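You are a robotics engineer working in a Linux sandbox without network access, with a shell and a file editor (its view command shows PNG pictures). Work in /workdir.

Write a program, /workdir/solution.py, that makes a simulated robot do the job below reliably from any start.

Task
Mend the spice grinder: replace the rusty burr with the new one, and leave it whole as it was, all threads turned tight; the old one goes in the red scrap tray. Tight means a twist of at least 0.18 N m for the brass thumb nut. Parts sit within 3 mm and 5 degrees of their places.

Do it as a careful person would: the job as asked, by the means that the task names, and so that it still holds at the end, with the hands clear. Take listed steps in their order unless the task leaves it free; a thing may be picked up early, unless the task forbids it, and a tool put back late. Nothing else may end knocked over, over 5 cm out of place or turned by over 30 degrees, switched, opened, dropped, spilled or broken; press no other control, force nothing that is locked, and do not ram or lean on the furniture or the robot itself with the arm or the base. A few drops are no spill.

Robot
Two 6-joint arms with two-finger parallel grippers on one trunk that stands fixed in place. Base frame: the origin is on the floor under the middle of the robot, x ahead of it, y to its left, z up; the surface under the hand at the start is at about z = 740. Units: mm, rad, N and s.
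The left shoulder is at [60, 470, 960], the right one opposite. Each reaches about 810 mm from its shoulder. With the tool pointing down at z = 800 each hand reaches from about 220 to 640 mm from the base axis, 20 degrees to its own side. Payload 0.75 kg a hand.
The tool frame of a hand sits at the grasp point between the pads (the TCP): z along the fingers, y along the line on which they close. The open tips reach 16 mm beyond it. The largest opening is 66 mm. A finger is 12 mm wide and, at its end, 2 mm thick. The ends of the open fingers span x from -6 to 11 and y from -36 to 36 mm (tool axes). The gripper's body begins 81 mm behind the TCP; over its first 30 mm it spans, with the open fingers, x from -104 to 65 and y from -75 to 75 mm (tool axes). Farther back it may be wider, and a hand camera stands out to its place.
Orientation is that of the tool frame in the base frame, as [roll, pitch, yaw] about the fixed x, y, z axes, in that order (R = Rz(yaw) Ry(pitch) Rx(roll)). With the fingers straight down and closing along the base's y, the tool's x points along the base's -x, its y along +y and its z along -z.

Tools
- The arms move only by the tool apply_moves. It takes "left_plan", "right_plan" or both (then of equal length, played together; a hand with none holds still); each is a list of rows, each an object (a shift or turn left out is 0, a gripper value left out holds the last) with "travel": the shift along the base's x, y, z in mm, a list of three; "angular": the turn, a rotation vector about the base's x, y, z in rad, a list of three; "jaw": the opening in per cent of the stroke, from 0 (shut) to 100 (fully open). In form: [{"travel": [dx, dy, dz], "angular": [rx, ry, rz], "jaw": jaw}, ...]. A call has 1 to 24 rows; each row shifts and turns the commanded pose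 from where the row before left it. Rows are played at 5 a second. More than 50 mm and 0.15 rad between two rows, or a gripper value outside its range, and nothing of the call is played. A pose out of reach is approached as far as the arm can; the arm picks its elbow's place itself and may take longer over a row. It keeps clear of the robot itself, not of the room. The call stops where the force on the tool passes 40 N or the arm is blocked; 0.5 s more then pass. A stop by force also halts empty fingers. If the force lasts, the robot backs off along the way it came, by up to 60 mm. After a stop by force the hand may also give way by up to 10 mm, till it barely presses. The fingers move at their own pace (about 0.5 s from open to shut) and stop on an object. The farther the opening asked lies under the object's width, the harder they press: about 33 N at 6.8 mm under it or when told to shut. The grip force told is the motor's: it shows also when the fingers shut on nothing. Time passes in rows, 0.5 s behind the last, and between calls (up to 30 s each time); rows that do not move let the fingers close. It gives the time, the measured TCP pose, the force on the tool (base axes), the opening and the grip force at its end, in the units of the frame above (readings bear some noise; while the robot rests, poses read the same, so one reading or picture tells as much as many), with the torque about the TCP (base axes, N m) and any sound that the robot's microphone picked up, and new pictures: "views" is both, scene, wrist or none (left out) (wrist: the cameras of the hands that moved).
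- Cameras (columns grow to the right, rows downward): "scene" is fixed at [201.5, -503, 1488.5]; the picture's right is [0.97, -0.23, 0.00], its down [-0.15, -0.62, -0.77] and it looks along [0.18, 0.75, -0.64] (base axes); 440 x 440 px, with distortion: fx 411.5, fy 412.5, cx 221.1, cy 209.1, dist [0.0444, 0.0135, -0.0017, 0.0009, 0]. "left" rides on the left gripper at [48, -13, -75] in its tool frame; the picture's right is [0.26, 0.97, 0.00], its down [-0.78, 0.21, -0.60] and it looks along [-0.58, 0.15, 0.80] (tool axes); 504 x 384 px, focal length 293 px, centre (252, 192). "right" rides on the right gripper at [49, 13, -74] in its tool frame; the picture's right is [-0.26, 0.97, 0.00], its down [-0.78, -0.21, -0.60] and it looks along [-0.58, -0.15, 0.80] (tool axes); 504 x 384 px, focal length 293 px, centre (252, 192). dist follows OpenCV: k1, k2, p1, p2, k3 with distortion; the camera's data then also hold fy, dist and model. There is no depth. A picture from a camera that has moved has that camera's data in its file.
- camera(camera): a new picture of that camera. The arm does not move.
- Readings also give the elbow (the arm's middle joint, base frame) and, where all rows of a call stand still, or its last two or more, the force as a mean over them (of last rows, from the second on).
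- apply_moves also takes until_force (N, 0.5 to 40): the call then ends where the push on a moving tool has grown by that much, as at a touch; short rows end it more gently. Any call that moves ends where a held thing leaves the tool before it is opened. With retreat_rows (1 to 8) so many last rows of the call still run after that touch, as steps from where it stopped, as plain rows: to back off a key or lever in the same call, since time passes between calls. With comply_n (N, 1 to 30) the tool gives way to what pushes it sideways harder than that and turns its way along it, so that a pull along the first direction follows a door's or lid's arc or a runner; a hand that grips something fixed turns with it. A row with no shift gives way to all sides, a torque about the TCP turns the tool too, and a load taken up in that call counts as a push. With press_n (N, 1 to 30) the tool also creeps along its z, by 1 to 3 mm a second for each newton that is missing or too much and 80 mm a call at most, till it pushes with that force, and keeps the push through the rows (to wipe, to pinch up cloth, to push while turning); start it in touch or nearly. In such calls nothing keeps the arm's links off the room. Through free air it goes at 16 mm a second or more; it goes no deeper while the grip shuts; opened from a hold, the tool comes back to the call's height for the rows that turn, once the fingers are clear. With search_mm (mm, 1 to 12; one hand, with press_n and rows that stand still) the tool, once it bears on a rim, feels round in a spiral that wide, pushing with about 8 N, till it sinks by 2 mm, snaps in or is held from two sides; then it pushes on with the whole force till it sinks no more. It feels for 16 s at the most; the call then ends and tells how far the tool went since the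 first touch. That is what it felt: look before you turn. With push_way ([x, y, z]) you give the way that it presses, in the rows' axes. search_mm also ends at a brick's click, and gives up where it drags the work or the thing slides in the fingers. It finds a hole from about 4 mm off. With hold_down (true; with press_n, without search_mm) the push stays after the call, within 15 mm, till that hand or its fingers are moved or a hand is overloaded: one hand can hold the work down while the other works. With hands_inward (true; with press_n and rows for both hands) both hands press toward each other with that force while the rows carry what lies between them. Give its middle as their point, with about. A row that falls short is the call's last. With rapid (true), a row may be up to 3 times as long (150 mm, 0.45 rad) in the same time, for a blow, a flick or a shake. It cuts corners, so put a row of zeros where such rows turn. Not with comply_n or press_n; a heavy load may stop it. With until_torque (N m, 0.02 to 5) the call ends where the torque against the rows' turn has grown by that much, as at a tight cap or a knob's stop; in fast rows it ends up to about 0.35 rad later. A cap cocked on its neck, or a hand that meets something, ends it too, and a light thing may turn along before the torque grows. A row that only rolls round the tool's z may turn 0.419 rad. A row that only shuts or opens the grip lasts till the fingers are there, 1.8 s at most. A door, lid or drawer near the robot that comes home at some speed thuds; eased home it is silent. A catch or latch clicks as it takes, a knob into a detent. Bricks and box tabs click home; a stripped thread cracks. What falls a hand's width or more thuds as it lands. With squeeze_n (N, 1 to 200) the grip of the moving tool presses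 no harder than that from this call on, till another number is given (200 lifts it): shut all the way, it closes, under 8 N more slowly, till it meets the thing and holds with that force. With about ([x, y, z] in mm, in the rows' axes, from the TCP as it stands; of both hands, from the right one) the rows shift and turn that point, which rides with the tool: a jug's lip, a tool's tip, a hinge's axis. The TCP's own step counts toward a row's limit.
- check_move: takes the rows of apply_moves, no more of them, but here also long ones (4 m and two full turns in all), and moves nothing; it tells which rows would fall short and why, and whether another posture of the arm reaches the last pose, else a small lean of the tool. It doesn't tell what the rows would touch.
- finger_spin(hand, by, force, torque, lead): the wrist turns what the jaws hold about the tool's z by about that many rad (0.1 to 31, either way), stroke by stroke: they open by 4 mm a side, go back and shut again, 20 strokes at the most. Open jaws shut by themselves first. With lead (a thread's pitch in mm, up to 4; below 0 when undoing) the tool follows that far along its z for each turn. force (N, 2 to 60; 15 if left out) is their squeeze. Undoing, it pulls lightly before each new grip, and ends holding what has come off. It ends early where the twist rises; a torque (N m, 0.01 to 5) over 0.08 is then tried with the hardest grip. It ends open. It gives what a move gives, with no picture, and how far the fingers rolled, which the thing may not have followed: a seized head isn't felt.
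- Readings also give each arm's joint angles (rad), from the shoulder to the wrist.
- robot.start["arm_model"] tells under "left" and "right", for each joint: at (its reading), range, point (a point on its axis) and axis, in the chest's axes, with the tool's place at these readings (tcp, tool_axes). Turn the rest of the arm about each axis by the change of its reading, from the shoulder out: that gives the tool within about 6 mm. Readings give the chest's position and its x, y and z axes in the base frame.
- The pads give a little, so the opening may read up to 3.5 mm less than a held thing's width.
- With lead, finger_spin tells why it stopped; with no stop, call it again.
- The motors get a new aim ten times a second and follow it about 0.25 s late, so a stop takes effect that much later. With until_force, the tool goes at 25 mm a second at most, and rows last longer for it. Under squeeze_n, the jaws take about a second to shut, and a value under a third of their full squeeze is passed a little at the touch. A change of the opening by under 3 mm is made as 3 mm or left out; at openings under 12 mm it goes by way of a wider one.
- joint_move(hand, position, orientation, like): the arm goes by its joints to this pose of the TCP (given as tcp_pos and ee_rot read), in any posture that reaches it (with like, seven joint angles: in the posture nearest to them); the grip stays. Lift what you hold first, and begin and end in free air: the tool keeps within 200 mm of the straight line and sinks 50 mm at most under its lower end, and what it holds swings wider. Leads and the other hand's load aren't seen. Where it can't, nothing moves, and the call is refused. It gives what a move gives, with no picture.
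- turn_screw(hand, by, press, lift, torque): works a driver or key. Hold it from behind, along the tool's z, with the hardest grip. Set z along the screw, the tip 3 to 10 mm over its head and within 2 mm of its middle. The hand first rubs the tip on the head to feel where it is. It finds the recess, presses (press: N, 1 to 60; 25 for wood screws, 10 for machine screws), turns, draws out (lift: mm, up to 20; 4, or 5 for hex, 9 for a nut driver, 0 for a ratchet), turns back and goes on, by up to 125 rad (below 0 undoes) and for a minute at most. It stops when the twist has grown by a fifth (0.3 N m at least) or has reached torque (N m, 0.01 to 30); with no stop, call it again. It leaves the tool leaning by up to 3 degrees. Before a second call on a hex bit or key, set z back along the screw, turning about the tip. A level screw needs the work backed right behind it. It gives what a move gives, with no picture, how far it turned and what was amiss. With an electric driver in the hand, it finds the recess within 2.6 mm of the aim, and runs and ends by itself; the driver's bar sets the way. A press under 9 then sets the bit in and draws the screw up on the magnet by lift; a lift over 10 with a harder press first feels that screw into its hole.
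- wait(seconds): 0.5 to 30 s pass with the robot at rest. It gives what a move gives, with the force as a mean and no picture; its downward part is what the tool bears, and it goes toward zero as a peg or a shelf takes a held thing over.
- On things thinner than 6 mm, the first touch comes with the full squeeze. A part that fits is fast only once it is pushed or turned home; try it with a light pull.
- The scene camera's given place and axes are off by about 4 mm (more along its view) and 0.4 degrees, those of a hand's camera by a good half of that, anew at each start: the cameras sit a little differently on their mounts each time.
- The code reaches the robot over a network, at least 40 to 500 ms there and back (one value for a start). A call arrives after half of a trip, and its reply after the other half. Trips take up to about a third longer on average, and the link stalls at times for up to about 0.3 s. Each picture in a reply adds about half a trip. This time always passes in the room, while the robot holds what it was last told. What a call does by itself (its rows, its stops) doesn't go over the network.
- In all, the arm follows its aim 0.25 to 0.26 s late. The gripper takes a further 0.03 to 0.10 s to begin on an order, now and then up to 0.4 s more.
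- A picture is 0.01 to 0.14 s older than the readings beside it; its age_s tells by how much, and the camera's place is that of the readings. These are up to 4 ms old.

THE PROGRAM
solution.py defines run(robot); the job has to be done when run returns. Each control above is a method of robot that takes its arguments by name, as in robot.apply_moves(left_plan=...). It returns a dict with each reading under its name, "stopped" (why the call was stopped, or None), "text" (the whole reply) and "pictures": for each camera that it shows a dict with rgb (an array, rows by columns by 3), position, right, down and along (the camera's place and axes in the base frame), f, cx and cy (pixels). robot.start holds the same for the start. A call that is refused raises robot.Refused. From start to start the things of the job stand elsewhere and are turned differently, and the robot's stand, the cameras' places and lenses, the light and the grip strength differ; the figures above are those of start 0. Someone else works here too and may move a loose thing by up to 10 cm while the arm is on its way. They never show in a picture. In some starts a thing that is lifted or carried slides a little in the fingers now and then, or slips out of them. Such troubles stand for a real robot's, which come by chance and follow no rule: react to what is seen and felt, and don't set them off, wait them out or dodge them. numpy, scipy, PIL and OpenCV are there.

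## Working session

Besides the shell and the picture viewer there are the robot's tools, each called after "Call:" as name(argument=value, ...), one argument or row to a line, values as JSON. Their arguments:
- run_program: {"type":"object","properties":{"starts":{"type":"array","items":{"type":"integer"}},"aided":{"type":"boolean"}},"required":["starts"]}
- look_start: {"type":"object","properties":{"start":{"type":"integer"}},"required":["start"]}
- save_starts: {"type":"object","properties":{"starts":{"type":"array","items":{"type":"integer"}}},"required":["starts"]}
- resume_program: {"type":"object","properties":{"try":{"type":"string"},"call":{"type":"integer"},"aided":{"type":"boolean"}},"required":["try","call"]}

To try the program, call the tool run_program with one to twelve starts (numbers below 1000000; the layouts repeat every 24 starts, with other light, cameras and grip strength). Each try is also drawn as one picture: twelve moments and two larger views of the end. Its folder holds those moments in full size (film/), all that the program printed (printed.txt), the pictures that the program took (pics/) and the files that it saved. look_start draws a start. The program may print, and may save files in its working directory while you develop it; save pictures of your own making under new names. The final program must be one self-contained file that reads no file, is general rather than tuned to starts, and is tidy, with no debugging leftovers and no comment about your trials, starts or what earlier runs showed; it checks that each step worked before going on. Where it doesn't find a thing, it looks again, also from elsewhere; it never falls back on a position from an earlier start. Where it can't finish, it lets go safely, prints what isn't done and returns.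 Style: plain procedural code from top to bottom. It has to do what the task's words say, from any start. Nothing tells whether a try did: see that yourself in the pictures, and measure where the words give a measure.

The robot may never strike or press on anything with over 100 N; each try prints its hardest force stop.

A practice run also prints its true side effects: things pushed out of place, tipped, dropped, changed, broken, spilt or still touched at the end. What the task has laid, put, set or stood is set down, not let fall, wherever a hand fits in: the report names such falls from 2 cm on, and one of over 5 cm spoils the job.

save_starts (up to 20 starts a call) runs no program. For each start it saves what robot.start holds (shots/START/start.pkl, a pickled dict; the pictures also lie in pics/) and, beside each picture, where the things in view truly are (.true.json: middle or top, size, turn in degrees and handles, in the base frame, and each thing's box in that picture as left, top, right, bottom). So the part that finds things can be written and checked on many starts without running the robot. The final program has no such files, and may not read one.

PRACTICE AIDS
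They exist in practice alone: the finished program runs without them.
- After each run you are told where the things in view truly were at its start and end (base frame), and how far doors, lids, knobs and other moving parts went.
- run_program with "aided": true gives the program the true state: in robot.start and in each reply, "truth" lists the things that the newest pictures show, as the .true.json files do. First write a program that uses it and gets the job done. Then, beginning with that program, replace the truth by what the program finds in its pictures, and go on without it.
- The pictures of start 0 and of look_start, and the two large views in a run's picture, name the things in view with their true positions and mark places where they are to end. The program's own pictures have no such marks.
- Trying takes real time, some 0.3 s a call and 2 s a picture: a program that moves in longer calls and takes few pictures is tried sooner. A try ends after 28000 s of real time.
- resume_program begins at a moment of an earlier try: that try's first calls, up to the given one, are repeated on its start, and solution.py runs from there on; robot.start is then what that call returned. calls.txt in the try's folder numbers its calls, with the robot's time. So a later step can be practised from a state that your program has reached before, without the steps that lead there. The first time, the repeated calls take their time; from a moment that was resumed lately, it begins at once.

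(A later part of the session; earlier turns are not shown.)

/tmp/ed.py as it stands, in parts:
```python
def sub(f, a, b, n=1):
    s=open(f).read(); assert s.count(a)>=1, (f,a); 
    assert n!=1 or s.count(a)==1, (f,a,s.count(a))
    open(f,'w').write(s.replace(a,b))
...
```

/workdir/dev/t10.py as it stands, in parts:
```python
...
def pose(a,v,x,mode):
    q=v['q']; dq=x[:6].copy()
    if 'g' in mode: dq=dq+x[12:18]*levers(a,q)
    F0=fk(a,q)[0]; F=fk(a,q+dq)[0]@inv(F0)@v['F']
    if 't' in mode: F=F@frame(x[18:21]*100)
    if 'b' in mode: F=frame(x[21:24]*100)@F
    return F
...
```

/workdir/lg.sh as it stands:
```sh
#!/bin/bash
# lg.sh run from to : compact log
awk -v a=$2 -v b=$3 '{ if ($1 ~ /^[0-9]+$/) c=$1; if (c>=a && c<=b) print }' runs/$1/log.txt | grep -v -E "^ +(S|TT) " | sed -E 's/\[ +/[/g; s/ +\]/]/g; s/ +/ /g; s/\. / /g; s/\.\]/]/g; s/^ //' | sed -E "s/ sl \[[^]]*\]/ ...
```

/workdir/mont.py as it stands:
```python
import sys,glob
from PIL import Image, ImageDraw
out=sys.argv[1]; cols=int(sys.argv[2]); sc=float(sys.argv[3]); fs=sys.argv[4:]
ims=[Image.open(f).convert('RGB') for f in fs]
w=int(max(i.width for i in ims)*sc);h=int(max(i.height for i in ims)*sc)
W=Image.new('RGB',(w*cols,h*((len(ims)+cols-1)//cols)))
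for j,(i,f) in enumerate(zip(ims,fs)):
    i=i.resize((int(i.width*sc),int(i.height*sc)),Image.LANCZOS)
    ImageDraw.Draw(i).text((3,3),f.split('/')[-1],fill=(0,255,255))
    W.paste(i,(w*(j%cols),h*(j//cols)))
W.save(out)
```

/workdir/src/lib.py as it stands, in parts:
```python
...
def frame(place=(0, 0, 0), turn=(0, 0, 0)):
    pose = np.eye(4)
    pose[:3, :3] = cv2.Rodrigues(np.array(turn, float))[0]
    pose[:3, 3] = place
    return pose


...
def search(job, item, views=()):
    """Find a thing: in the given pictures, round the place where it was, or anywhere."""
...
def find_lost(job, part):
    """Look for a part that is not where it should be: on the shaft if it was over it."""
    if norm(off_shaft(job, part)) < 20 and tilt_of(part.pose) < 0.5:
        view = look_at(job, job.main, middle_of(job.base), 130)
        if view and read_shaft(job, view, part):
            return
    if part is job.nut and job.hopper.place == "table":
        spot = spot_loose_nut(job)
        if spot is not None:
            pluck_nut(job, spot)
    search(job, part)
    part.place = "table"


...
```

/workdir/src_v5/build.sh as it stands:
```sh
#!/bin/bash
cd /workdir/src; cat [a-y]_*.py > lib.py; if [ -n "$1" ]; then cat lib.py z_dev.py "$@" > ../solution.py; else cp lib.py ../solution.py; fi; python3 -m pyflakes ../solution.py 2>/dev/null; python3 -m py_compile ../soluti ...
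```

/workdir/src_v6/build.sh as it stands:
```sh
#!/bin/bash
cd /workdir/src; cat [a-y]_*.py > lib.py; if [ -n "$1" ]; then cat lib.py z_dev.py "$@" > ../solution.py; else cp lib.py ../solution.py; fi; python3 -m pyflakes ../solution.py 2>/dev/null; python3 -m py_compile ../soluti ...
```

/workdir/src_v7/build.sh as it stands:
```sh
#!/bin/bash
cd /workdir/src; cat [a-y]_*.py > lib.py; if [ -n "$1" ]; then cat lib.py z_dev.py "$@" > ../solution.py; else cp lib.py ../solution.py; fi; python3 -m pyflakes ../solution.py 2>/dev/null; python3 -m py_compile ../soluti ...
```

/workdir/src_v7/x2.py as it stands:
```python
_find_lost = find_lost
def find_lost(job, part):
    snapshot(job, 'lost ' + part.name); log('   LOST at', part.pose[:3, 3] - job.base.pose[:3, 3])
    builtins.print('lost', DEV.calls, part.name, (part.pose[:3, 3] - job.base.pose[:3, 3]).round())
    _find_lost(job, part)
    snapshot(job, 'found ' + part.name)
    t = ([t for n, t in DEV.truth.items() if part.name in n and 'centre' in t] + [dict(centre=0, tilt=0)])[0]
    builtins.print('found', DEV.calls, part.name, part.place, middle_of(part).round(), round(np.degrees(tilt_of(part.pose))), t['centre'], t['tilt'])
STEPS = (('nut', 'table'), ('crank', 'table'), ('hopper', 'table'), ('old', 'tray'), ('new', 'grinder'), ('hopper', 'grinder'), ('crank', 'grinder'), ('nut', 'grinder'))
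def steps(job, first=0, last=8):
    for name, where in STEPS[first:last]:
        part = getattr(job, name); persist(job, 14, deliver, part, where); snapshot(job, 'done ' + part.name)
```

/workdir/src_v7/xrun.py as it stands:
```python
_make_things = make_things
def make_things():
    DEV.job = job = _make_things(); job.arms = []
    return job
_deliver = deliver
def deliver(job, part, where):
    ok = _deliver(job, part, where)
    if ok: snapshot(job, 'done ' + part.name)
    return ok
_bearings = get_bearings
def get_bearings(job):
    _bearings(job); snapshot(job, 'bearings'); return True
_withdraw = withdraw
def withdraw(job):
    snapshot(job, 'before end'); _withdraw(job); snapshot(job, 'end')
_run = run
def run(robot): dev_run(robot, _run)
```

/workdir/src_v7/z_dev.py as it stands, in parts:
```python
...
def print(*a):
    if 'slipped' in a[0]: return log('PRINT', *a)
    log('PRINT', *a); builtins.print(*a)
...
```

Call:
run_program(
  starts=[126,128,129,130,131,134,135,136,137,139,140,149],
)

```text
start 126: the program ran to its end; ended at 1193 s after 614 calls; force stops 0; side effects: none; picture: runs/051_start126/film.png
truly, at the start (base frame, mm): spice grinder base middle [535.0, 215.0, 838.0], turned -47.0 degrees; new burr middle [448.0, -89.0, 758.0], turned 92.0 degrees; copper hopper middle [535.0, 215.0, 876.0], turned -47.0 degrees; grinder crank middle [565.0, 184.0, 933.0], turned -47.0 degrees; brass thumb nut middle [535.0, 215.0, 934.0], turned -47.0 degrees; rusty burr middle [535.0, 215.0, 858.0], turned -47.0 degrees; scrap top [670.0, -170.0, 744.0], turned -90.0 degrees
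truly, at the end (base frame, mm): spice grinder base middle [535.0, 215.0, 838.0], turned -47.0 degrees; new burr middle [535.0, 215.0, 858.0], turned 44.0 degrees; copper hopper middle [534.0, 216.0, 876.0], turned -47.0 degrees; grinder crank middle [564.0, 184.0, 933.0], turned -48.0 degrees; brass thumb nut middle [535.0, 215.0, 934.0], turned 145.0 degrees; rusty burr middle [668.0, -171.0, 762.0], turned -87.0 degrees; scrap top [670.0, -170.0, 744.0], turned -90.0 degrees
the thumb nut slipped out of the fingers; trying again

start 128: the program ran to its end; ended at 1508 s after 851 calls; force stops 0; side effects: none; picture: runs/051_start128/film.png
truly, at the start (base frame, mm): spice grinder base middle [426.0, 174.0, 838.0], turned -73.0 degrees; new burr middle [586.0, 182.0, 758.0], turned -133.0 degrees; copper hopper middle [426.0, 174.0, 876.0], turned -73.0 degrees; grinder crank middle [439.0, 132.0, 933.0], turned -73.0 degrees; brass thumb nut middle [426.0, 174.0, 934.0], turned -73.0 degrees; rusty burr middle [426.0, 174.0, 858.0], turned -73.0 degrees; scrap top [420.0, -12.0, 744.0], turned 175.0 degrees; red scrap tray middle [420.0, -12.0, 755.0], turned 175.0 degrees
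truly, at the end (base frame, mm): spice grinder base middle [426.0, 174.0, 838.0], turned -73.0 degrees; new burr middle [425.0, 174.0, 858.0], turned -73.0 degrees; copper hopper middle [425.0, 173.0, 876.0], turned 107.0 degrees; grinder crank middle [437.0, 132.0, 933.0], turned -75.0 degrees; brass thumb nut middle [426.0, 174.0, 934.0], turned 165.0 degrees; rusty burr middle [421.0, -12.0, 762.0], turned -100.0 degrees; scrap top [420.0, -12.0, 744.0], turned 175.0 degrees
the thumb nut slipped out of the fingers; trying again
the thumb nut may have fallen into the hopper; looking under it
the crank slipped out of the fingers; trying again
the fingers did not get round the hopper; trying again
the hopper slipped out of the fingers; trying again
the hopper slipped out of the fingers; trying again
the crank slipped out of the fingers; trying again

start 129: the program ran to its end; ended at 871 s after 508 calls; force stops 0; side effects: none; picture: runs/051_start129/film.png
truly, at the start (base frame, mm): spice grinder base middle [531.0, 301.0, 838.0], turned -85.0 degrees; new burr middle [474.0, 177.0, 758.0], turned 21.0 degrees; copper hopper middle [531.0, 301.0, 876.0], turned -85.0 degrees; grinder crank middle [535.0, 257.0, 933.0], turned -85.0 degrees; brass thumb nut middle [531.0, 301.0, 934.0], turned -85.0 degrees; rusty burr middle [531.0, 301.0, 858.0], turned -85.0 degrees; scrap top [439.0, -28.0, 744.0], turned -156.0 degrees
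truly, at the end (base frame, mm): spice grinder base middle [531.0, 301.0, 838.0], turned -85.0 degrees; new burr middle [532.0, 300.0, 858.0], turned -85.0 degrees; copper hopper middle [532.0, 301.0, 876.0], turned -85.0 degrees; grinder crank middle [535.0, 258.0, 933.0], turned -85.0 degrees; brass thumb nut middle [531.0, 301.0, 934.0], turned -8.0 degrees; rusty burr middle [440.0, -25.0, 762.0], turned -121.0 degrees; scrap top [439.0, -28.0, 744.0], turned -156.0 degrees
the hopper slipped out of the fingers; trying again
the new burr slipped out of the fingers; trying again

start 130: the program ran to its end; ended at 894 s after 507 calls; force stops 0; side effects: none; picture: runs/051_start130/film.png
truly, at the start (base frame, mm): spice grinder base middle [418.0, 193.0, 838.0], turned -111.0 degrees; new burr middle [399.0, 55.0, 758.0], turned -125.0 degrees; copper hopper middle [418.0, 193.0, 876.0], turned -111.0 degrees; grinder crank middle [402.0, 152.0, 933.0], turned -111.0 degrees; brass thumb nut middle [418.0, 193.0, 934.0], turned -111.0 degrees; rusty burr middle [418.0, 193.0, 858.0], turned -111.0 degrees; scrap top [520.0, -120.0, 744.0], turned -90.0 degrees
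truly, at the end (base frame, mm): spice grinder base middle [418.0, 193.0, 838.0], turned -111.0 degrees; new burr middle [418.0, 193.0, 858.0], turned -110.0 degrees; copper hopper middle [418.0, 193.0, 876.0], turned -111.0 degrees; grinder crank middle [403.0, 152.0, 933.0], turned -111.0 degrees; brass thumb nut middle [418.0, 193.0, 934.0], turned 164.0 degrees; rusty burr middle [521.0, -120.0, 762.0], turned -33.0 degrees; scrap top [520.0, -120.0, 744.0], turned -90.0 degrees
the thumb nut slipped out of the fingers; trying again

start 131: the program ran to its end; ended at 744 s after 486 calls; force stops 0; side effects: none; picture: runs/051_start131/film.png
truly, at the start (base frame, mm): spice grinder base middle [514.0, 282.0, 838.0], turned -90.0 degrees; new burr middle [291.0, -8.0, 758.0], turned -26.0 degrees; copper hopper middle [514.0, 282.0, 876.0], turned -90.0 degrees; grinder crank middle [514.0, 238.0, 933.0], turned -90.0 degrees; brass thumb nut middle [514.0, 282.0, 934.0], turned -90.0 degrees; rusty burr middle [514.0, 282.0, 858.0], turned -90.0 degrees; scrap top [513.0, 19.0, 744.0], turned -65.0 degrees
truly, at the end (base frame, mm): spice grinder base middle [514.0, 282.0, 838.0], turned -90.0 degrees; new burr middle [514.0, 282.0, 858.0], turned 0.0 degrees; copper hopper middle [513.0, 282.0, 876.0], turned -91.0 degrees; grinder crank middle [513.0, 238.0, 933.0], turned -91.0 degrees; brass thumb nut middle [514.0, 282.0, 934.0], turned -85.0 degrees; rusty burr middle [515.0, 18.0, 762.0], turned -125.0 degrees; scrap top [513.0, 19.0, 744.0], turned -65.0 degrees

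start 134: the program ran to its end; ended at 876 s after 500 calls; force stops 0; side effects: none; picture: runs/051_start134/film.png
truly, at the start (base frame, mm): spice grinder base middle [473.0, 247.0, 838.0], turned -97.0 degrees; new burr middle [382.0, 25.0, 758.0], turned 74.0 degrees; copper hopper middle [473.0, 247.0, 876.0], turned -97.0 degrees; grinder crank middle [467.0, 203.0, 933.0], turned -97.0 degrees; brass thumb nut middle [473.0, 247.0, 934.0], turned -97.0 degrees; rusty burr middle [473.0, 247.0, 858.0], turned -97.0 degrees; scrap top [470.0, -220.0, 744.0], turned -90.0 degrees; red scrap tray middle [470.0, -220.0, 755.0], turned -90.0 degrees
truly, at the end (base frame, mm): spice grinder base middle [473.0, 247.0, 838.0], turned -97.0 degrees; new burr middle [472.0, 246.0, 858.0], turned 82.0 degrees; copper hopper middle [472.0, 247.0, 876.0], turned -97.0 degrees; grinder crank middle [467.0, 204.0, 933.0], turned -98.0 degrees; brass thumb nut middle [473.0, 247.0, 934.0], turned -113.0 degrees; rusty burr middle [466.0, -222.0, 762.0], turned 179.0 degrees; scrap top [470.0, -220.0, 744.0], turned -90.0 degrees

start 135: the program ran to its end; ended at 947 s after 559 calls; force stops 0; side effects: none; picture: runs/051_start135/film.png
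truly, at the start (base frame, mm): spice grinder base middle [420.0, 157.0, 838.0], turned -137.0 degrees; new burr middle [319.0, 20.0, 758.0], turned -77.0 degrees; copper hopper middle [420.0, 157.0, 876.0], turned -137.0 degrees; grinder crank middle [387.0, 127.0, 933.0], turned -137.0 degrees; brass thumb nut middle [420.0, 157.0, 934.0], turned -137.0 degrees; rusty burr middle [420.0, 157.0, 858.0], turned -137.0 degrees; scrap top [520.0, -120.0, 744.0], turned -90.0 degrees; red scrap tray middle [520.0, -120.0, 755.0], turned -90.0 degrees
truly, at the end (base frame, mm): spice grinder base middle [420.0, 157.0, 838.0], turned -137.0 degrees; new burr middle [420.0, 157.0, 858.0], turned -47.0 degrees; copper hopper middle [420.0, 157.0, 876.0], turned -137.0 degrees; grinder crank middle [387.0, 128.0, 933.0], turned -139.0 degrees; brass thumb nut middle [420.0, 157.0, 934.0], turned -120.0 degrees; rusty burr middle [519.0, -121.0, 762.0], turned 60.0 degrees

start 136: the program ran to its end; ended at 974 s after 546 calls; force stops 0; side effects: none; picture: runs/051_start136/film.png
truly, at the start (base frame, mm): spice grinder base middle [511.0, 160.0, 838.0], turned -108.0 degrees; new burr middle [506.0, 14.0, 758.0], turned 44.0 degrees; copper hopper middle [511.0, 160.0, 876.0], turned -108.0 degrees; grinder crank middle [498.0, 119.0, 933.0], turned -108.0 degrees; brass thumb nut middle [511.0, 160.0, 934.0], turned -108.0 degrees; rusty burr middle [511.0, 160.0, 858.0], turned -108.0 degrees; scrap top [403.0, -195.0, 744.0], turned -15.0 degrees; red scrap tray middle [403.0, -195.0, 755.0], turned -15.0 degrees
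truly, at the end (base frame, mm): spice grinder base middle [508.0, 159.0, 838.0], turned -110.0 degrees; new burr middle [508.0, 159.0, 858.0], turned -21.0 degrees; copper hopper middle [509.0, 159.0, 876.0], turned -110.0 degrees; grinder crank middle [493.0, 118.0, 933.0], turned -111.0 degrees; brass thumb nut middle [508.0, 159.0, 934.0], turned -103.0 degrees; rusty burr middle [401.0, -200.0, 762.0], turned -135.0 degrees; scrap top [403.0, -195.0, 744.0], turned -15.0 degrees
the rusty burr slipped out of the fingers; trying again

start 137: the program ran to its end; ended at 796 s after 477 calls; force stops 0; side effects: none; picture: runs/051_start137/film.png
truly, at the start (base frame, mm): spice grinder base middle [484.0, 281.0, 838.0], turned -18.0 degrees; new burr middle [420.0, -74.0, 758.0], turned 92.0 degrees; copper hopper middle [484.0, 281.0, 876.0], turned -18.0 degrees; grinder crank middle [526.0, 267.0, 933.0], turned -18.0 degrees; brass thumb nut middle [484.0, 281.0, 934.0], turned -18.0 degrees; rusty burr middle [484.0, 281.0, 858.0], turned -18.0 degrees; scrap top [411.0, 69.0, 744.0], turned -103.0 degrees
truly, at the end (base frame, mm): spice grinder base middle [484.0, 281.0, 838.0], turned -18.0 degrees; new burr middle [484.0, 281.0, 858.0], turned 160.0 degrees; copper hopper middle [484.0, 281.0, 876.0], turned -19.0 degrees; grinder crank middle [525.0, 267.0, 933.0], turned -19.0 degrees; brass thumb nut middle [484.0, 281.0, 934.0], turned -57.0 degrees; rusty burr middle [412.0, 68.0, 762.0], turned -44.0 degrees; scrap top [411.0, 69.0, 744.0], turned -103.0 degrees

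start 139: the program ran to its end; ended at 844 s after 486 calls; force stops 0; side effects: none; picture: runs/051_start139/film.png
truly, at the start (base frame, mm): spice grinder base middle [538.0, 287.0, 838.0], turned -124.0 degrees; new burr middle [481.0, 137.0, 758.0], turned -91.0 degrees; copper hopper middle [538.0, 287.0, 876.0], turned -124.0 degrees; grinder crank middle [514.0, 251.0, 933.0], turned -124.0 degrees; brass thumb nut middle [538.0, 287.0, 934.0], turned -124.0 degrees; rusty burr middle [538.0, 287.0, 858.0], turned -124.0 degrees; scrap top [506.0, -1.0, 744.0], turned 7.0 degrees
truly, at the end (base frame, mm): spice grinder base middle [538.0, 287.0, 838.0], turned -124.0 degrees; new burr middle [538.0, 287.0, 858.0], turned -34.0 degrees; copper hopper middle [538.0, 288.0, 876.0], turned -124.0 degrees; grinder crank middle [514.0, 251.0, 933.0], turned -125.0 degrees; brass thumb nut middle [538.0, 287.0, 934.0], turned -66.0 degrees; rusty burr middle [509.0, -5.0, 762.0], turned -142.0 degrees; scrap top [506.0, -1.0, 744.0], turned 7.0 degrees

start 140: the program ran to its end; ended at 1018 s after 542 calls; force stops 0; side effects: none; picture: runs/051_start140/film.png
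truly, at the start (base frame, mm): spice grinder base middle [396.0, 62.0, 838.0], turned -142.0 degrees; new burr middle [537.0, -82.0, 758.0], turned -112.0 degrees; copper hopper middle [396.0, 62.0, 876.0], turned -142.0 degrees; grinder crank middle [362.0, 35.0, 933.0], turned -142.0 degrees; brass thumb nut middle [396.0, 62.0, 934.0], turned -142.0 degrees; rusty burr middle [396.0, 62.0, 858.0], turned -142.0 degrees; scrap top [463.0, -229.0, 744.0], turned 98.0 degrees; red scrap tray middle [463.0, -229.0, 755.0], turned 98.0 degrees
truly, at the end (base frame, mm): spice grinder base middle [396.0, 62.0, 838.0], turned -142.0 degrees; new burr middle [396.0, 62.0, 858.0], turned -141.0 degrees; copper hopper middle [396.0, 63.0, 876.0], turned -141.0 degrees; grinder crank middle [362.0, 36.0, 933.0], turned -142.0 degrees; brass thumb nut middle [396.0, 62.0, 934.0], turned 120.0 degrees; rusty burr middle [461.0, -231.0, 762.0], turned 38.0 degrees; scrap top [463.0, -229.0, 744.0], turned 98.0 degrees

start 149: the program ran to its end; ended at 837 s after 485 calls; force stops 0; side effects: none; picture: runs/051_start149/film.png
truly, at the start (base frame, mm): spice grinder base middle [490.0, 255.0, 838.0], turned -93.0 degrees; new burr middle [509.0, 63.0, 758.0], turned 52.0 degrees; copper hopper middle [490.0, 255.0, 876.0], turned -93.0 degrees; grinder crank middle [488.0, 211.0, 933.0], turned -93.0 degrees; brass thumb nut middle [490.0, 255.0, 934.0], turned -93.0 degrees; rusty burr middle [490.0, 255.0, 858.0], turned -93.0 degrees; scrap top [520.0, -120.0, 744.0], turned -90.0 degrees
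truly, at the end (base frame, mm): spice grinder base middle [490.0, 255.0, 838.0], turned -94.0 degrees; new burr middle [490.0, 255.0, 858.0], turned 87.0 degrees; copper hopper middle [490.0, 255.0, 876.0], turned -93.0 degrees; grinder crank middle [487.0, 211.0, 933.0], turned -94.0 degrees; brass thumb nut middle [490.0, 255.0, 934.0], turned -140.0 degrees; rusty burr middle [517.0, -120.0, 762.0], turned 0.0 degrees
the fingers did not get round the crank; trying again
```

```bash
cd /workdir; cmp solution.py src/lib.py && echo "solution = final build"; cp solution.py /tmp/solution_051.py; python3 - <<'EOF'
from PIL import Image
import glob
fs=sorted(glob.glob('runs/051_start128/film/*.png')); print([f.split('/')[-1] for f in fs])
P=sorted(glob.glob('runs/051_start128/pics/*_left.png')); print(len(P), [p.split('/')[-1][:3] for p in P[8:18]], [p.split('/')[-1][:3] for p in P[-3:]])
W=Image.new('RGB',(1008,384))
W.paste(Image.open(P[12]).convert('RGB'),(0,0)); W.paste(Image.open(P[-1]).convert('RGB'),(504,0)); W.save('/tmp/m.png')
EOF
```

```text
solution = final build
['00_0s.png', '01_47s.png', '02_97s.png', '03_158s.png', '04_245s.png', '05_339s.png', '06_529s.png', '07_732s.png', '08_903s.png', '09_1056s.png', '10_1309s.png', '11_1508s.png']
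132 ['074', '077', '081', '095', '101', '108', '117', '124', '132', '143'] ['884', '896', '909']
```

View /tmp/m.png

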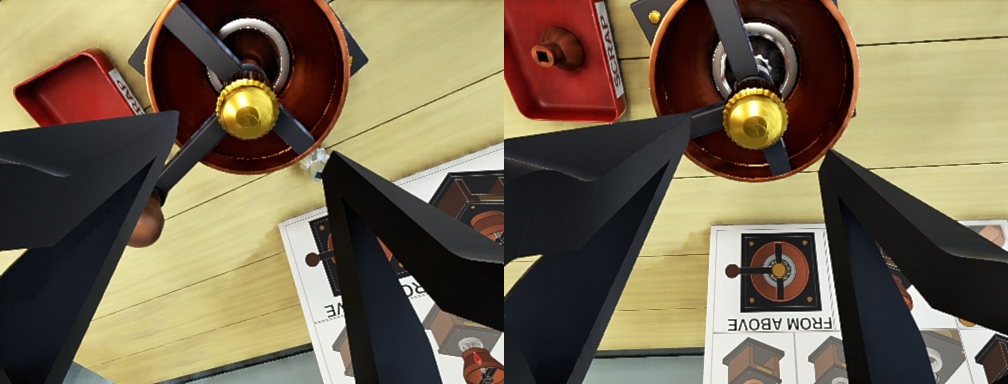

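```bash
cd /workdir; cp -r src src_v8; cat > /tmp/e4.py <<'EOF'
exec(open('/tmp/ed.py').read())
sub('src/i_job.py', '''    search(job, part)
    part.place = "table"
''', '''    front = part.pose[:3, 0]
    search(job, part)
    part.place = "table"
    if part is job.hopper and part.lie is part.lies[0] and part.pose[:3, 0] @ front < 0:
        part.pose = part.pose @ frame(turn=(0, 0, np.pi))       # it looks alike both ways round
''')
EOF
python3 /tmp/e4.py; cd src; ./build.sh x2.py xrun.py; awk 'length>100' lib.py; echo built
```

```text
built
```

Call:
run_program(
  starts=[128,149],
  aided=true,
)

```text
start 128: the program ran to its end; ended at 1034 s after 619 calls; force stops 0; side effects: none; picture: runs/052_start128/film.png
truly, at the start (base frame, mm): spice grinder base middle [426.0, 174.0, 838.0], turned -73.0 degrees; new burr middle [586.0, 182.0, 758.0], turned -133.0 degrees; copper hopper middle [426.0, 174.0, 876.0], turned -73.0 degrees; grinder crank middle [439.0, 132.0, 933.0], turned -73.0 degrees; brass thumb nut middle [426.0, 174.0, 934.0], turned -73.0 degrees; rusty burr middle [426.0, 174.0, 858.0], turned -73.0 degrees; scrap top [420.0, -12.0, 744.0], turned 175.0 degrees; red scrap tray middle [420.0, -12.0, 755.0], turned 175.0 degrees
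truly, at the end (base frame, mm): spice grinder base middle [426.0, 174.0, 838.0], turned -73.0 degrees; new burr middle [426.0, 174.0, 858.0], turned -162.0 degrees; copper hopper middle [425.0, 174.0, 876.0], turned -73.0 degrees; grinder crank middle [438.0, 132.0, 933.0], turned -74.0 degrees; brass thumb nut middle [426.0, 174.0, 934.0], turned 61.0 degrees; rusty burr middle [419.0, -13.0, 762.0], turned -95.0 degrees; scrap top [420.0, -12.0, 744.0], turned 175.0 degrees
lost 156 thumb nut [ -0.   1. 215.]
found 160 thumb nut grinder [427. 172. 939.] 0 [426.0, 178.0, 941.0] 26
the fingers did not get round the new burr; trying again
lost 286 new burr [160.   7.   0.]
found 331 new burr table [600. 255. 758.] 0 [599.0, 257.0, 758.0] 0
lost 386 hopper [ 65. 220.  64.]
found 399 hopper table [519. 447. 776.] 0 [517.0, 450.0, 776.0] 0
lost 456 crank [ 53. 357.  28.]
found 469 crank table [515. 541. 761.] 0 [513.0, 544.0, 761.0] 0

start 149: the program ran to its end; ended at 813 s after 472 calls; force stops 0; side effects: none; picture: runs/052_start149/film.png
truly, at the start (base frame, mm): spice grinder base middle [490.0, 255.0, 838.0], turned -93.0 degrees; new burr middle [509.0, 63.0, 758.0], turned 52.0 degrees; copper hopper middle [490.0, 255.0, 876.0], turned -93.0 degrees; grinder crank middle [488.0, 211.0, 933.0], turned -93.0 degrees; brass thumb nut middle [490.0, 255.0, 934.0], turned -93.0 degrees; rusty burr middle [490.0, 255.0, 858.0], turned -93.0 degrees; scrap top [520.0, -120.0, 744.0], turned -90.0 degrees
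truly, at the end (base frame, mm): spice grinder base middle [490.0, 255.0, 838.0], turned -93.0 degrees; new burr middle [490.0, 254.0, 858.0], turned 86.0 degrees; copper hopper middle [490.0, 255.0, 876.0], turned -93.0 degrees; grinder crank middle [488.0, 211.0, 933.0], turned -94.0 degrees; brass thumb nut middle [490.0, 255.0, 934.0], turned -135.0 degrees; rusty burr middle [516.0, -122.0, 762.0], turned 89.0 degrees; scrap top [520.0, -120.0, 744.0], turned -90.0 degrees
```

```bash
cd /workdir/src; ./build.sh; cd ..; cmp solution.py src/lib.py && echo final build restored
```

```text
final build restored
```

```bash
cd /workdir; grep -E "fit [0-9]+ \['crank'\]" runs/052_start149/log.txt | sed -E 's/ +/ /g' | cut -c1-100; ./lg.sh 052_start128 152 176 120 | cut -c1-110 | grep -v nudge; ls runs/051_start149/pics | grep png | tail -32 | tr '\n' ' '; P=runs/051_start149/pics; python3 mont.py /tmp/m.png 5 0.45 $(ls $P/*_left.png | tail -26 | head -10)
```

```text
 fit 327 ['crank'] share 0.90 moved [ 0.4 0.2 -0. ] [-0.1 -0. 0. ]
 fit 332 ['crank'] share 0.92 moved [-0.1 0.1 -0.2] [ 0. -0.1 0. ]
 fit 356 ['crank'] share 0.50 moved [ 0.3 -0. 0.1] [ 0.2 1.1 -0.7]
 fit 356 ['crank'] share 0.85 moved [0.3 0.1 4. ] [-0.4 9.6 0.3]
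 fit 356 ['crank'] share 0.49 moved [ 0.1 -0.1 -3.3] [ 0.3 0.5 -0.8]
 fit 356 ['crank'] share 0.49 moved [ 0. -0.1 -4. ] [ 0.1 -0. -1.2]
152 291.7 l unscrew/take [425.8 172.7 955.7] q5 2.60 w 26.7 F [-0.2 0.2 -1.8] M [-3 -1 0] rel [-0.7 -1.5 195.1
153 292.8 l draw_off/take [428.3 171.9 960.6] q5 2.60 w 26.7 F [1.8 -1.6 -0.8] M [3 1 3] rel [1.2 0.8 200.1] [
STOP 154 stopped in row 4 (left hand): the held thing left the tool; the commanded pose is now the measured on
PRINT the thumb nut slipped out of the fingers; trying again
155 295.5 l set_jaw/back_off [426.8 174.7 975.8] q5 2.59 w 40.0 F [-0.2 0.4 -0.3] M [-2 -1 0] 
156 296.6 l back_off/persist [425.2 174.9 993.1] q5 2.59 w 40.0 F [0.6 -0.5 -1.2] M [1 -5 1] 
== lost thumb nut: call 156 t 296.6 real 213 cpu 29
LOST at [-0.4 1 214.9]
158 303.6 l travel/look_at [409.7 185 993.9] q5 -0.01 w 40.0 F [2.1 -2.7 -0.1] M [5 3 0] 
159 304.5 l steady_look/look_at [409.6 185.1 993.8] q5 -0.02 w 40.0 F [1.8 -1.6 1.5] M [5 3 -2] 
fit 160 ['grinder'] share 0.60 moved [-0.1 -0.2 0] [-0.1 -0.1 -1.3]
fit 160 ['thumb nut'] share 0.52 moved [-1.4 -0.3 4.1] [0.2 -0.4 -2]
fit 160 ['thumb nut'] share 0.48 moved [-1.1 -0.9 -4.9] [0.3 -0.4 0.1]
fit 160 ['thumb nut'] share 0.52 moved [-1.3 -0.7 -0.8] [0.3 -0.4 0.5]
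== found thumb nut: call 160 t 304.5 real 217 cpu 29
161 306.6 l set_jaw/reach_for [409.5 185.2 994] q5 -0.02 w 51.9 F [1.2 -1.3 0] M [-2 0 0] 
162 308.1 l travel/reach_for [425 172.7 1006.8] q5 -0.16 w 51.9 F [-1.7 1.3 -1.7] M [-2 -1 3] 
163 309.0 l reset_aim/reach_for [425.2 172.3 1002.6] q5 -0.16 w 51.9 F [-0.7 0.1 0.9] M [-2 -1 0] 
164 309.9 l steady_look/reach_for [425.1 173.1 1000.8] q5 -0.16 w 51.9 F [0.2 -0.3 -0.1] M [4 5 0] 
fit 165 ['grinder'] share 0.56 moved [-0.1 0.3 0.4] [-0.1 -0.2 -0.4]
166 312.1 l reach_for/take [425.7 173 970.1] q5 -0.16 w 51.9 F [-0.5 0 0.4] M [4 1 1] 
167 313.7 l reach_for/take [426.4 172.7 948.5] q5 -0.17 w 51.9 F [0.6 -0.5 0.9] M [-1 6 4] 
168 314.6 l steady_look/reach_for [426.4 172.8 948.3] q5 -0.17 w 51.9 F [-0.2 -0.3 1.8] M [3 6 1] 
fit 169 ['grinder'] share 0.39 moved [-0.3 0.7 0.5] [-0.1 -0.1 -0.4]
fit 169 ['grinder'] share 0.37 moved [0 0.4 0.5] [-0.1 -0.2 -0]
173 321.6 l roll/regrip_nut [427.8 171.2 947.6] q5 -2.59 w 51.9 F [-0.1 -1.5 0.2] M [3 5 3] 
174 322.6 l steady_look/regrip_nut [428 171 947.6] q5 -2.59 w 51.9 F [0.1 -0.2 0.3] M [5 -3 2] 
fit 175 ['grinder'] share 0.39 moved [-0.2 0 -0.4] [0 0.1 1.1]
fit 175 ['grinder'] share 0.42 moved [-0.2 -0.1 0] [-0 0 0.7]
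308_left.png 312_left.png 317_left.png 321_left.png 335_left.png 341_left.png 346_left.png 349_left.png 353_left.png 357_left.png 363_left.png 369_left.png 379_left.png 389_left.png 396_left.png 403_left.png 409_left.png 420_left.png 429_left.png 439_left.png 445_left.png 449_left.png 452_left.png 460_left.png 471_left.png 477_left.png 483_left.png 490_left.png 498_left.png 507_left.png 520_left.png 529_left.png 
```

View /tmp/m.png

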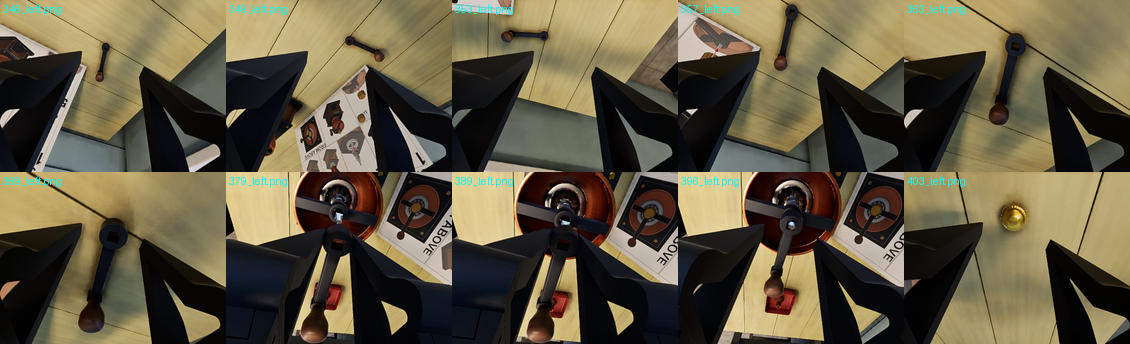

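```bash
cd /workdir; cmp solution.py src/lib.py && echo same; wc -l solution.py; awk 'length>100' solution.py; python3 -m pyflakes solution.py 2>&1 | head -3; grep -nE "open\(|pickle|truth|DEV|^import|^from|print\(" solution.py; cp solution.py /tmp/solution_053.py
```

```text
same
1815 solution.py
python3.13: No module named pyflakes
7:from itertools import product
8:from types import SimpleNamespace
10:import cv2
11:import numpy as np
12:from scipy.ndimage import gaussian_filter1d
13:from scipy.spatial import ConvexHull
14:from scipy.spatial.transform import Rotation
1747:            print(f"{trouble}; trying again")
1779:        print("the thumb nut may have fallen into the hopper; looking under it")
1809:        print(f"Giving up: {trouble}.")
1811:        print(f"Not done: bringing the {part.name} to the {where}.")
1815:        print(f"Not done: taking the hands away; {trouble}.")
```

Call:
run_program(
  starts=[141,142,143,144,145,146,147,148,150,151,152,157],
)

```text
start 141: the program ran to its end; ended at 1049 s after 507 calls; force stops 0; side effects: none; picture: runs/053_start141/film.png
truly, at the start (base frame, mm): spice grinder base middle [474.0, 194.0, 838.0], turned -155.0 degrees; new burr middle [489.0, 39.0, 758.0], turned -77.0 degrees; copper hopper middle [474.0, 194.0, 876.0], turned -155.0 degrees; grinder crank middle [434.0, 176.0, 933.0], turned -155.0 degrees; brass thumb nut middle [474.0, 194.0, 934.0], turned -155.0 degrees; rusty burr middle [474.0, 194.0, 858.0], turned -155.0 degrees
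truly, at the end (base frame, mm): spice grinder base middle [474.0, 195.0, 838.0], turned -155.0 degrees; new burr middle [474.0, 195.0, 858.0], turned -156.0 degrees; copper hopper middle [474.0, 195.0, 876.0], turned -155.0 degrees; grinder crank middle [434.0, 177.0, 933.0], turned -157.0 degrees; brass thumb nut middle [474.0, 195.0, 934.0], turned -147.0 degrees; rusty burr middle [546.0, -92.0, 762.0], turned 173.0 degrees; scrap top [544.0, -92.0, 744.0], turned 25.0 degrees

start 142: the program ran to its end; ended at 801 s after 503 calls; force stops 0; side effects: none; picture: runs/053_start142/film.png
truly, at the start (base frame, mm): spice grinder base middle [431.0, 102.0, 838.0], turned -139.0 degrees; new burr middle [471.0, -51.0, 758.0], turned -178.0 degrees; copper hopper middle [431.0, 102.0, 876.0], turned -139.0 degrees; grinder crank middle [398.0, 73.0, 933.0], turned -139.0 degrees; brass thumb nut middle [431.0, 102.0, 934.0], turned -139.0 degrees; rusty burr middle [431.0, 102.0, 858.0], turned -139.0 degrees; scrap top [570.0, -170.0, 744.0], turned -90.0 degrees
truly, at the end (base frame, mm): spice grinder base middle [431.0, 102.0, 838.0], turned -139.0 degrees; new burr middle [431.0, 102.0, 858.0], turned -138.0 degrees; copper hopper middle [431.0, 103.0, 876.0], turned -139.0 degrees; grinder crank middle [399.0, 73.0, 933.0], turned -139.0 degrees; brass thumb nut middle [431.0, 102.0, 934.0], turned -123.0 degrees; rusty burr middle [565.0, -171.0, 762.0], turned 180.0 degrees; scrap top [570.0, -170.0, 744.0], turned -90.0 degrees

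start 143: the program ran to its end; ended at 883 s after 473 calls; force stops 0; side effects: none; picture: runs/053_start143/film.png
truly, at the start (base frame, mm): spice grinder base middle [486.0, 253.0, 838.0], turned -90.0 degrees; new burr middle [377.0, 128.0, 758.0], turned -81.0 degrees; copper hopper middle [486.0, 253.0, 876.0], turned -90.0 degrees; grinder crank middle [486.0, 209.0, 933.0], turned -90.0 degrees; brass thumb nut middle [486.0, 253.0, 934.0], turned -90.0 degrees; rusty burr middle [486.0, 253.0, 858.0], turned -90.0 degrees
truly, at the end (base frame, mm): spice grinder base middle [483.0, 250.0, 838.0], turned -92.0 degrees; new burr middle [482.0, 250.0, 858.0], turned -91.0 degrees; copper hopper middle [482.0, 250.0, 876.0], turned -92.0 degrees; grinder crank middle [481.0, 207.0, 933.0], turned -93.0 degrees; brass thumb nut middle [483.0, 250.0, 934.0], turned -89.0 degrees; rusty burr middle [337.0, -2.0, 762.0], turned -130.0 degrees; scrap top [336.0, -3.0, 744.0], turned -130.0 degrees

start 144: the program ran to its end; ended at 857 s after 543 calls; force stops 0; side effects: none; picture: runs/053_start144/film.png
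truly, at the start (base frame, mm): spice grinder base middle [362.0, 90.0, 838.0], turned -132.0 degrees; new burr middle [557.0, 253.0, 758.0], turned 128.0 degrees; copper hopper middle [362.0, 90.0, 876.0], turned -132.0 degrees; grinder crank middle [333.0, 58.0, 933.0], turned -132.0 degrees; brass thumb nut middle [362.0, 90.0, 934.0], turned -132.0 degrees; rusty burr middle [362.0, 90.0, 858.0], turned -132.0 degrees; scrap top [544.0, 2.0, 744.0], turned 86.0 degrees; red scrap tray middle [544.0, 2.0, 755.0], turned 86.0 degrees
truly, at the end (base frame, mm): spice grinder base middle [362.0, 90.0, 838.0], turned -132.0 degrees; new burr middle [362.0, 90.0, 858.0], turned 138.0 degrees; copper hopper middle [361.0, 91.0, 876.0], turned -132.0 degrees; grinder crank middle [332.0, 58.0, 933.0], turned -134.0 degrees; brass thumb nut middle [362.0, 90.0, 934.0], turned 167.0 degrees; rusty burr middle [543.0, 0.0, 762.0], turned 176.0 degrees; scrap top [544.0, 2.0, 744.0], turned 86.0 degrees
the fingers did not get round the hopper; trying again

start 145: the program ran to its end; ended at 1101 s after 714 calls; force stops 0; side effects: none; picture: runs/053_start145/film.png
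truly, at the start (base frame, mm): spice grinder base middle [425.0, 40.0, 838.0], turned -70.0 degrees; new burr middle [347.0, -268.0, 758.0], turned -156.0 degrees; copper hopper middle [425.0, 40.0, 876.0], turned -70.0 degrees; grinder crank middle [440.0, -1.0, 933.0], turned -70.0 degrees; brass thumb nut middle [425.0, 40.0, 934.0], turned -70.0 degrees; rusty burr middle [425.0, 40.0, 858.0], turned -70.0 degrees; scrap top [527.0, -164.0, 744.0], turned 147.0 degrees; red scrap tray middle [527.0, -164.0, 755.0], turned 147.0 degrees
truly, at the end (base frame, mm): spice grinder base middle [422.0, 42.0, 838.0], turned -71.0 degrees; new burr middle [347.0, -268.0, 758.0], turned -156.0 degrees; copper hopper middle [422.0, 43.0, 876.0], turned -71.0 degrees; grinder crank middle [437.0, -1.0, 930.0], turned -71.0 degrees; brass thumb nut middle [422.0, 42.0, 940.0], turned -116.0 degrees; rusty burr middle [422.0, 42.0, 858.0], turned -71.0 degrees
the thumb nut slipped out of the fingers; trying again
the thumb nut may have fallen into the hopper; looking under it
the crank sticks on the shaft; trying again
the crank sticks on the shaft; trying again
the crank sticks on the shaft; trying again
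the crank sticks on the shaft; trying again
the crank sticks on the shaft; trying again
the crank sticks on the shaft; trying again
the crank sticks on the shaft; trying again
the crank sticks on the shaft; trying again
the crank sticks on the shaft; trying again
the crank sticks on the shaft; trying again
the crank sticks on the shaft; trying again
the crank sticks on the shaft; trying again
the crank sticks on the shaft; trying again
the crank sticks on the shaft; trying again
Giving up: 14 tries were of no avail.
Not done: bringing the crank to the table.
Not done: bringing the hopper to the table.
Not done: bringing the thumb nut to the table.
Not done: bringing the thumb nut to the table.
Not done: bringing the crank to the table.
Not done: bringing the hopper to the table.
Not done: bringing the rusty burr to the tray.
Not done: bringing the new burr to the grinder.
Not done: bringing the hopper to the grinder.
Not done: bringing the crank to the grinder.
Not done: bringing the thumb nut to the grinder.

start 146: the program ran to its end; ended at 1198 s after 643 calls; force stops 0; side effects: none; picture: runs/053_start146/film.png
truly, at the start (base frame, mm): spice grinder base middle [481.0, 159.0, 838.0], turned -58.0 degrees; new burr middle [299.0, 89.0, 758.0], turned 134.0 degrees; copper hopper middle [481.0, 159.0, 876.0], turned -58.0 degrees; grinder crank middle [504.0, 122.0, 933.0], turned -58.0 degrees; brass thumb nut middle [481.0, 159.0, 934.0], turned -58.0 degrees; rusty burr middle [481.0, 159.0, 858.0], turned -58.0 degrees; scrap top [470.0, -170.0, 744.0], turned -90.0 degrees; red scrap tray middle [470.0, -170.0, 755.0], turned -90.0 degrees
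truly, at the end (base frame, mm): spice grinder base middle [481.0, 159.0, 838.0], turned -58.0 degrees; new burr middle [480.0, 159.0, 858.0], turned 120.0 degrees; copper hopper middle [480.0, 160.0, 876.0], turned -59.0 degrees; grinder crank middle [503.0, 122.0, 933.0], turned -59.0 degrees; brass thumb nut middle [481.0, 159.0, 934.0], turned -180.0 degrees; rusty burr middle [468.0, -171.0, 762.0], turned 31.0 degrees; scrap top [470.0, -170.0, 744.0], turned -90.0 degrees
the thumb nut slipped out of the fingers; trying again

start 147: the program ran to its end; ended at 960 s after 618 calls; force stops 0; side effects: none; picture: runs/053_start147/film.png
truly, at the start (base frame, mm): spice grinder base middle [445.0, 246.0, 838.0], turned -122.0 degrees; new burr middle [630.0, 54.0, 758.0], turned -82.0 degrees; copper hopper middle [445.0, 246.0, 876.0], turned -122.0 degrees; grinder crank middle [422.0, 209.0, 933.0], turned -122.0 degrees; brass thumb nut middle [445.0, 246.0, 934.0], turned -122.0 degrees; rusty burr middle [445.0, 246.0, 858.0], turned -122.0 degrees; scrap top [570.0, -70.0, 744.0], turned -90.0 degrees
truly, at the end (base frame, mm): spice grinder base middle [445.0, 246.0, 838.0], turned -122.0 degrees; new burr middle [445.0, 246.0, 858.0], turned -31.0 degrees; copper hopper middle [445.0, 246.0, 876.0], turned -122.0 degrees; grinder crank middle [421.0, 209.0, 933.0], turned -123.0 degrees; brass thumb nut middle [445.0, 246.0, 934.0], turned -134.0 degrees
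the fingers did not get round the new burr; trying again
the fingers did not get round the hopper; trying again

start 148: the program ran to its end; ended at 948 s after 536 calls; force stops 0; side effects: none; picture: runs/053_start148/film.png
truly, at the start (base frame, mm): spice grinder base middle [427.0, 95.0, 838.0], turned -102.0 degrees; new burr middle [276.0, -334.0, 758.0], turned -3.0 degrees; copper hopper middle [427.0, 95.0, 876.0], turned -102.0 degrees; grinder crank middle [418.0, 52.0, 933.0], turned -102.0 degrees; brass thumb nut middle [427.0, 95.0, 934.0], turned -102.0 degrees; rusty burr middle [427.0, 95.0, 858.0], turned -102.0 degrees; scrap top [424.0, -100.0, 744.0], turned 23.0 degrees; red scrap tray middle [424.0, -100.0, 755.0], turned 23.0 degrees; leaflet middle [674.0, 110.0, 873.0], turned -87.0 degrees
truly, at the end (base frame, mm): spice grinder base middle [426.0, 94.0, 838.0], turned -103.0 degrees; new burr middle [427.0, 94.0, 858.0], turned -102.0 degrees; copper hopper middle [427.0, 94.0, 876.0], turned -103.0 degrees; grinder crank middle [417.0, 52.0, 933.0], turned -103.0 degrees; brass thumb nut middle [426.0, 94.0, 934.0], turned -166.0 degrees; rusty burr middle [427.0, -100.0, 762.0], turned -98.0 degrees; scrap top [424.0, -100.0, 744.0], turned 23.0 degrees

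start 150: the program ran to its end; ended at 927 s after 527 calls; force stops 0; side effects: none; picture: runs/053_start150/film.png
truly, at the start (base frame, mm): spice grinder base middle [535.0, 216.0, 838.0], turned -47.0 degrees; new burr middle [448.0, -89.0, 758.0], turned 92.0 degrees; copper hopper middle [535.0, 216.0, 876.0], turned -47.0 degrees; grinder crank middle [565.0, 184.0, 933.0], turned -47.0 degrees; brass thumb nut middle [535.0, 216.0, 934.0], turned -47.0 degrees; rusty burr middle [535.0, 216.0, 858.0], turned -47.0 degrees; scrap top [670.0, -170.0, 744.0], turned -90.0 degrees
truly, at the end (base frame, mm): spice grinder base middle [535.0, 215.0, 838.0], turned -47.0 degrees; new burr middle [535.0, 215.0, 858.0], turned 43.0 degrees; copper hopper middle [536.0, 215.0, 876.0], turned -47.0 degrees; grinder crank middle [564.0, 183.0, 933.0], turned -48.0 degrees; brass thumb nut middle [535.0, 215.0, 934.0], turned -19.0 degrees

start 151: the program ran to its end; ended at 876 s after 528 calls; force stops 0; side effects: none; picture: runs/053_start151/film.png
truly, at the start (base frame, mm): spice grinder base middle [417.0, 158.0, 838.0], turned -62.0 degrees; new burr middle [307.0, 6.0, 758.0], turned 9.0 degrees; copper hopper middle [417.0, 158.0, 876.0], turned -62.0 degrees; grinder crank middle [438.0, 119.0, 933.0], turned -62.0 degrees; brass thumb nut middle [417.0, 158.0, 934.0], turned -62.0 degrees; rusty burr middle [417.0, 158.0, 858.0], turned -62.0 degrees; scrap top [384.0, -110.0, 744.0], turned -153.0 degrees; red scrap tray middle [384.0, -110.0, 755.0], turned -153.0 degrees; leaflet middle [692.0, 191.0, 873.0], turned -95.0 degrees
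truly, at the end (base frame, mm): spice grinder base middle [417.0, 158.0, 838.0], turned -62.0 degrees; new burr middle [417.0, 158.0, 858.0], turned 31.0 degrees; copper hopper middle [416.0, 158.0, 876.0], turned -62.0 degrees; grinder crank middle [437.0, 119.0, 933.0], turned -63.0 degrees; brass thumb nut middle [417.0, 158.0, 934.0], turned -112.0 degrees

start 152: the program ran to its end; ended at 765 s after 468 calls; force stops 0; side effects: none; picture: runs/053_start152/film.png
truly, at the start (base frame, mm): spice grinder base middle [426.0, 174.0, 838.0], turned -73.0 degrees; new burr middle [586.0, 182.0, 758.0], turned -133.0 degrees; copper hopper middle [426.0, 174.0, 876.0], turned -73.0 degrees; grinder crank middle [439.0, 133.0, 933.0], turned -73.0 degrees; brass thumb nut middle [426.0, 174.0, 934.0], turned -73.0 degrees; rusty burr middle [426.0, 174.0, 858.0], turned -73.0 degrees; scrap top [420.0, -12.0, 744.0], turned 175.0 degrees; red scrap tray middle [420.0, -12.0, 755.0], turned 175.0 degrees
truly, at the end (base frame, mm): spice grinder base middle [426.0, 174.0, 838.0], turned -73.0 degrees; new burr middle [426.0, 174.0, 858.0], turned -74.0 degrees; copper hopper middle [426.0, 174.0, 876.0], turned -73.0 degrees; grinder crank middle [438.0, 132.0, 933.0], turned -74.0 degrees; brass thumb nut middle [426.0, 174.0, 934.0], turned -56.0 degrees; rusty burr middle [418.0, -12.0, 762.0], turned -97.0 degrees; scrap top [420.0, -12.0, 744.0], turned 175.0 degrees

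start 157: the program ran to its end; ended at 997 s after 547 calls; force stops 0; side effects: none; picture: runs/053_start157/film.png
truly, at the start (base frame, mm): spice grinder base middle [389.0, 151.0, 838.0], turned -20.0 degrees; new burr middle [571.0, -124.0, 758.0], turned 47.0 degrees; copper hopper middle [389.0, 151.0, 876.0], turned -20.0 degrees; grinder crank middle [430.0, 136.0, 933.0], turned -20.0 degrees; brass thumb nut middle [389.0, 151.0, 934.0], turned -20.0 degrees; rusty burr middle [389.0, 151.0, 858.0], turned -20.0 degrees
truly, at the end (base frame, mm): spice grinder base middle [382.0, 149.0, 838.0], turned -26.0 degrees; new burr middle [382.0, 149.0, 858.0], turned 65.0 degrees; copper hopper middle [382.0, 148.0, 876.0], turned -26.0 degrees; grinder crank middle [421.0, 129.0, 933.0], turned -27.0 degrees; brass thumb nut middle [382.0, 149.0, 934.0], turned -120.0 degrees; rusty burr middle [468.0, -272.0, 762.0], turned 59.0 degrees; scrap top [470.0, -270.0, 744.0], turned -90.0 degrees
```

```bash
cd /workdir; cmp solution.py /tmp/solution_053.py && echo intact; P=runs/053_start145/pics; ls $P | grep png | sed -n 22,50p | tr '\n' ' '; grep camera runs/053_start145/calls.txt | sed -n 20,47p | awk '{printf "%s(%s) ",$1,$2}'; python3 mont.py /tmp/m.png 4 0.6 $(ls $P/*.png | sed -n 29,36p)
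python3 - <<'EOF'
import glob
from PIL import Image
import subprocess
fs=[]
for s in (147,150,151):
    fs+=sorted(glob.glob(f'/workdir/runs/053_start{s}/film/*.png'))[9:10]
W=Image.new('RGB',(1200,400))
for i,f in enumerate(fs): W.paste(Image.open(f).convert('RGB').crop((120,0,520,400)),(400*i,0))
W.save('/tmp/m1.png'); print(fs)
EOF
```

```text
intact
088_right.png 092_right.png 099_left.png 103_left.png 112_left.png 120_left.png 128_left.png 137_left.png 146_left.png 155_left.png 162_left.png 169_left.png 180_left.png 191_left.png 203_left.png 217_left.png 227_left.png 230_left.png 235_left.png 238_left.png 241_left.png 244_left.png 247_left.png 252_right.png 255_right.png 258_right.png 261_right.png 265_left.png 269_left.png 72(175.1) 78(188.3) 82(192.4) 90(202.1) 97(214.3) 104(226.1) 112(239.3) 120(253.4) 128(266.9) 134(277.6) 141(289.2) 151(304.7) 161(320.0) 172(337.2) 185(357.1) 194(370.2) 197(375.7) 201(384.5) 204(390.8) 207(393.6) 210(396.4) 213(399.4) 217(409.2) 220(412.1) 223(414.9) 226(418.0) 230(427.7) 233(430.6) ['/workdir/runs/053_start147/film/09_758s.png', '/workdir/runs/053_start150/film/09_733s.png', '/workdir/runs/053_start151/film/09_658s.png']
```

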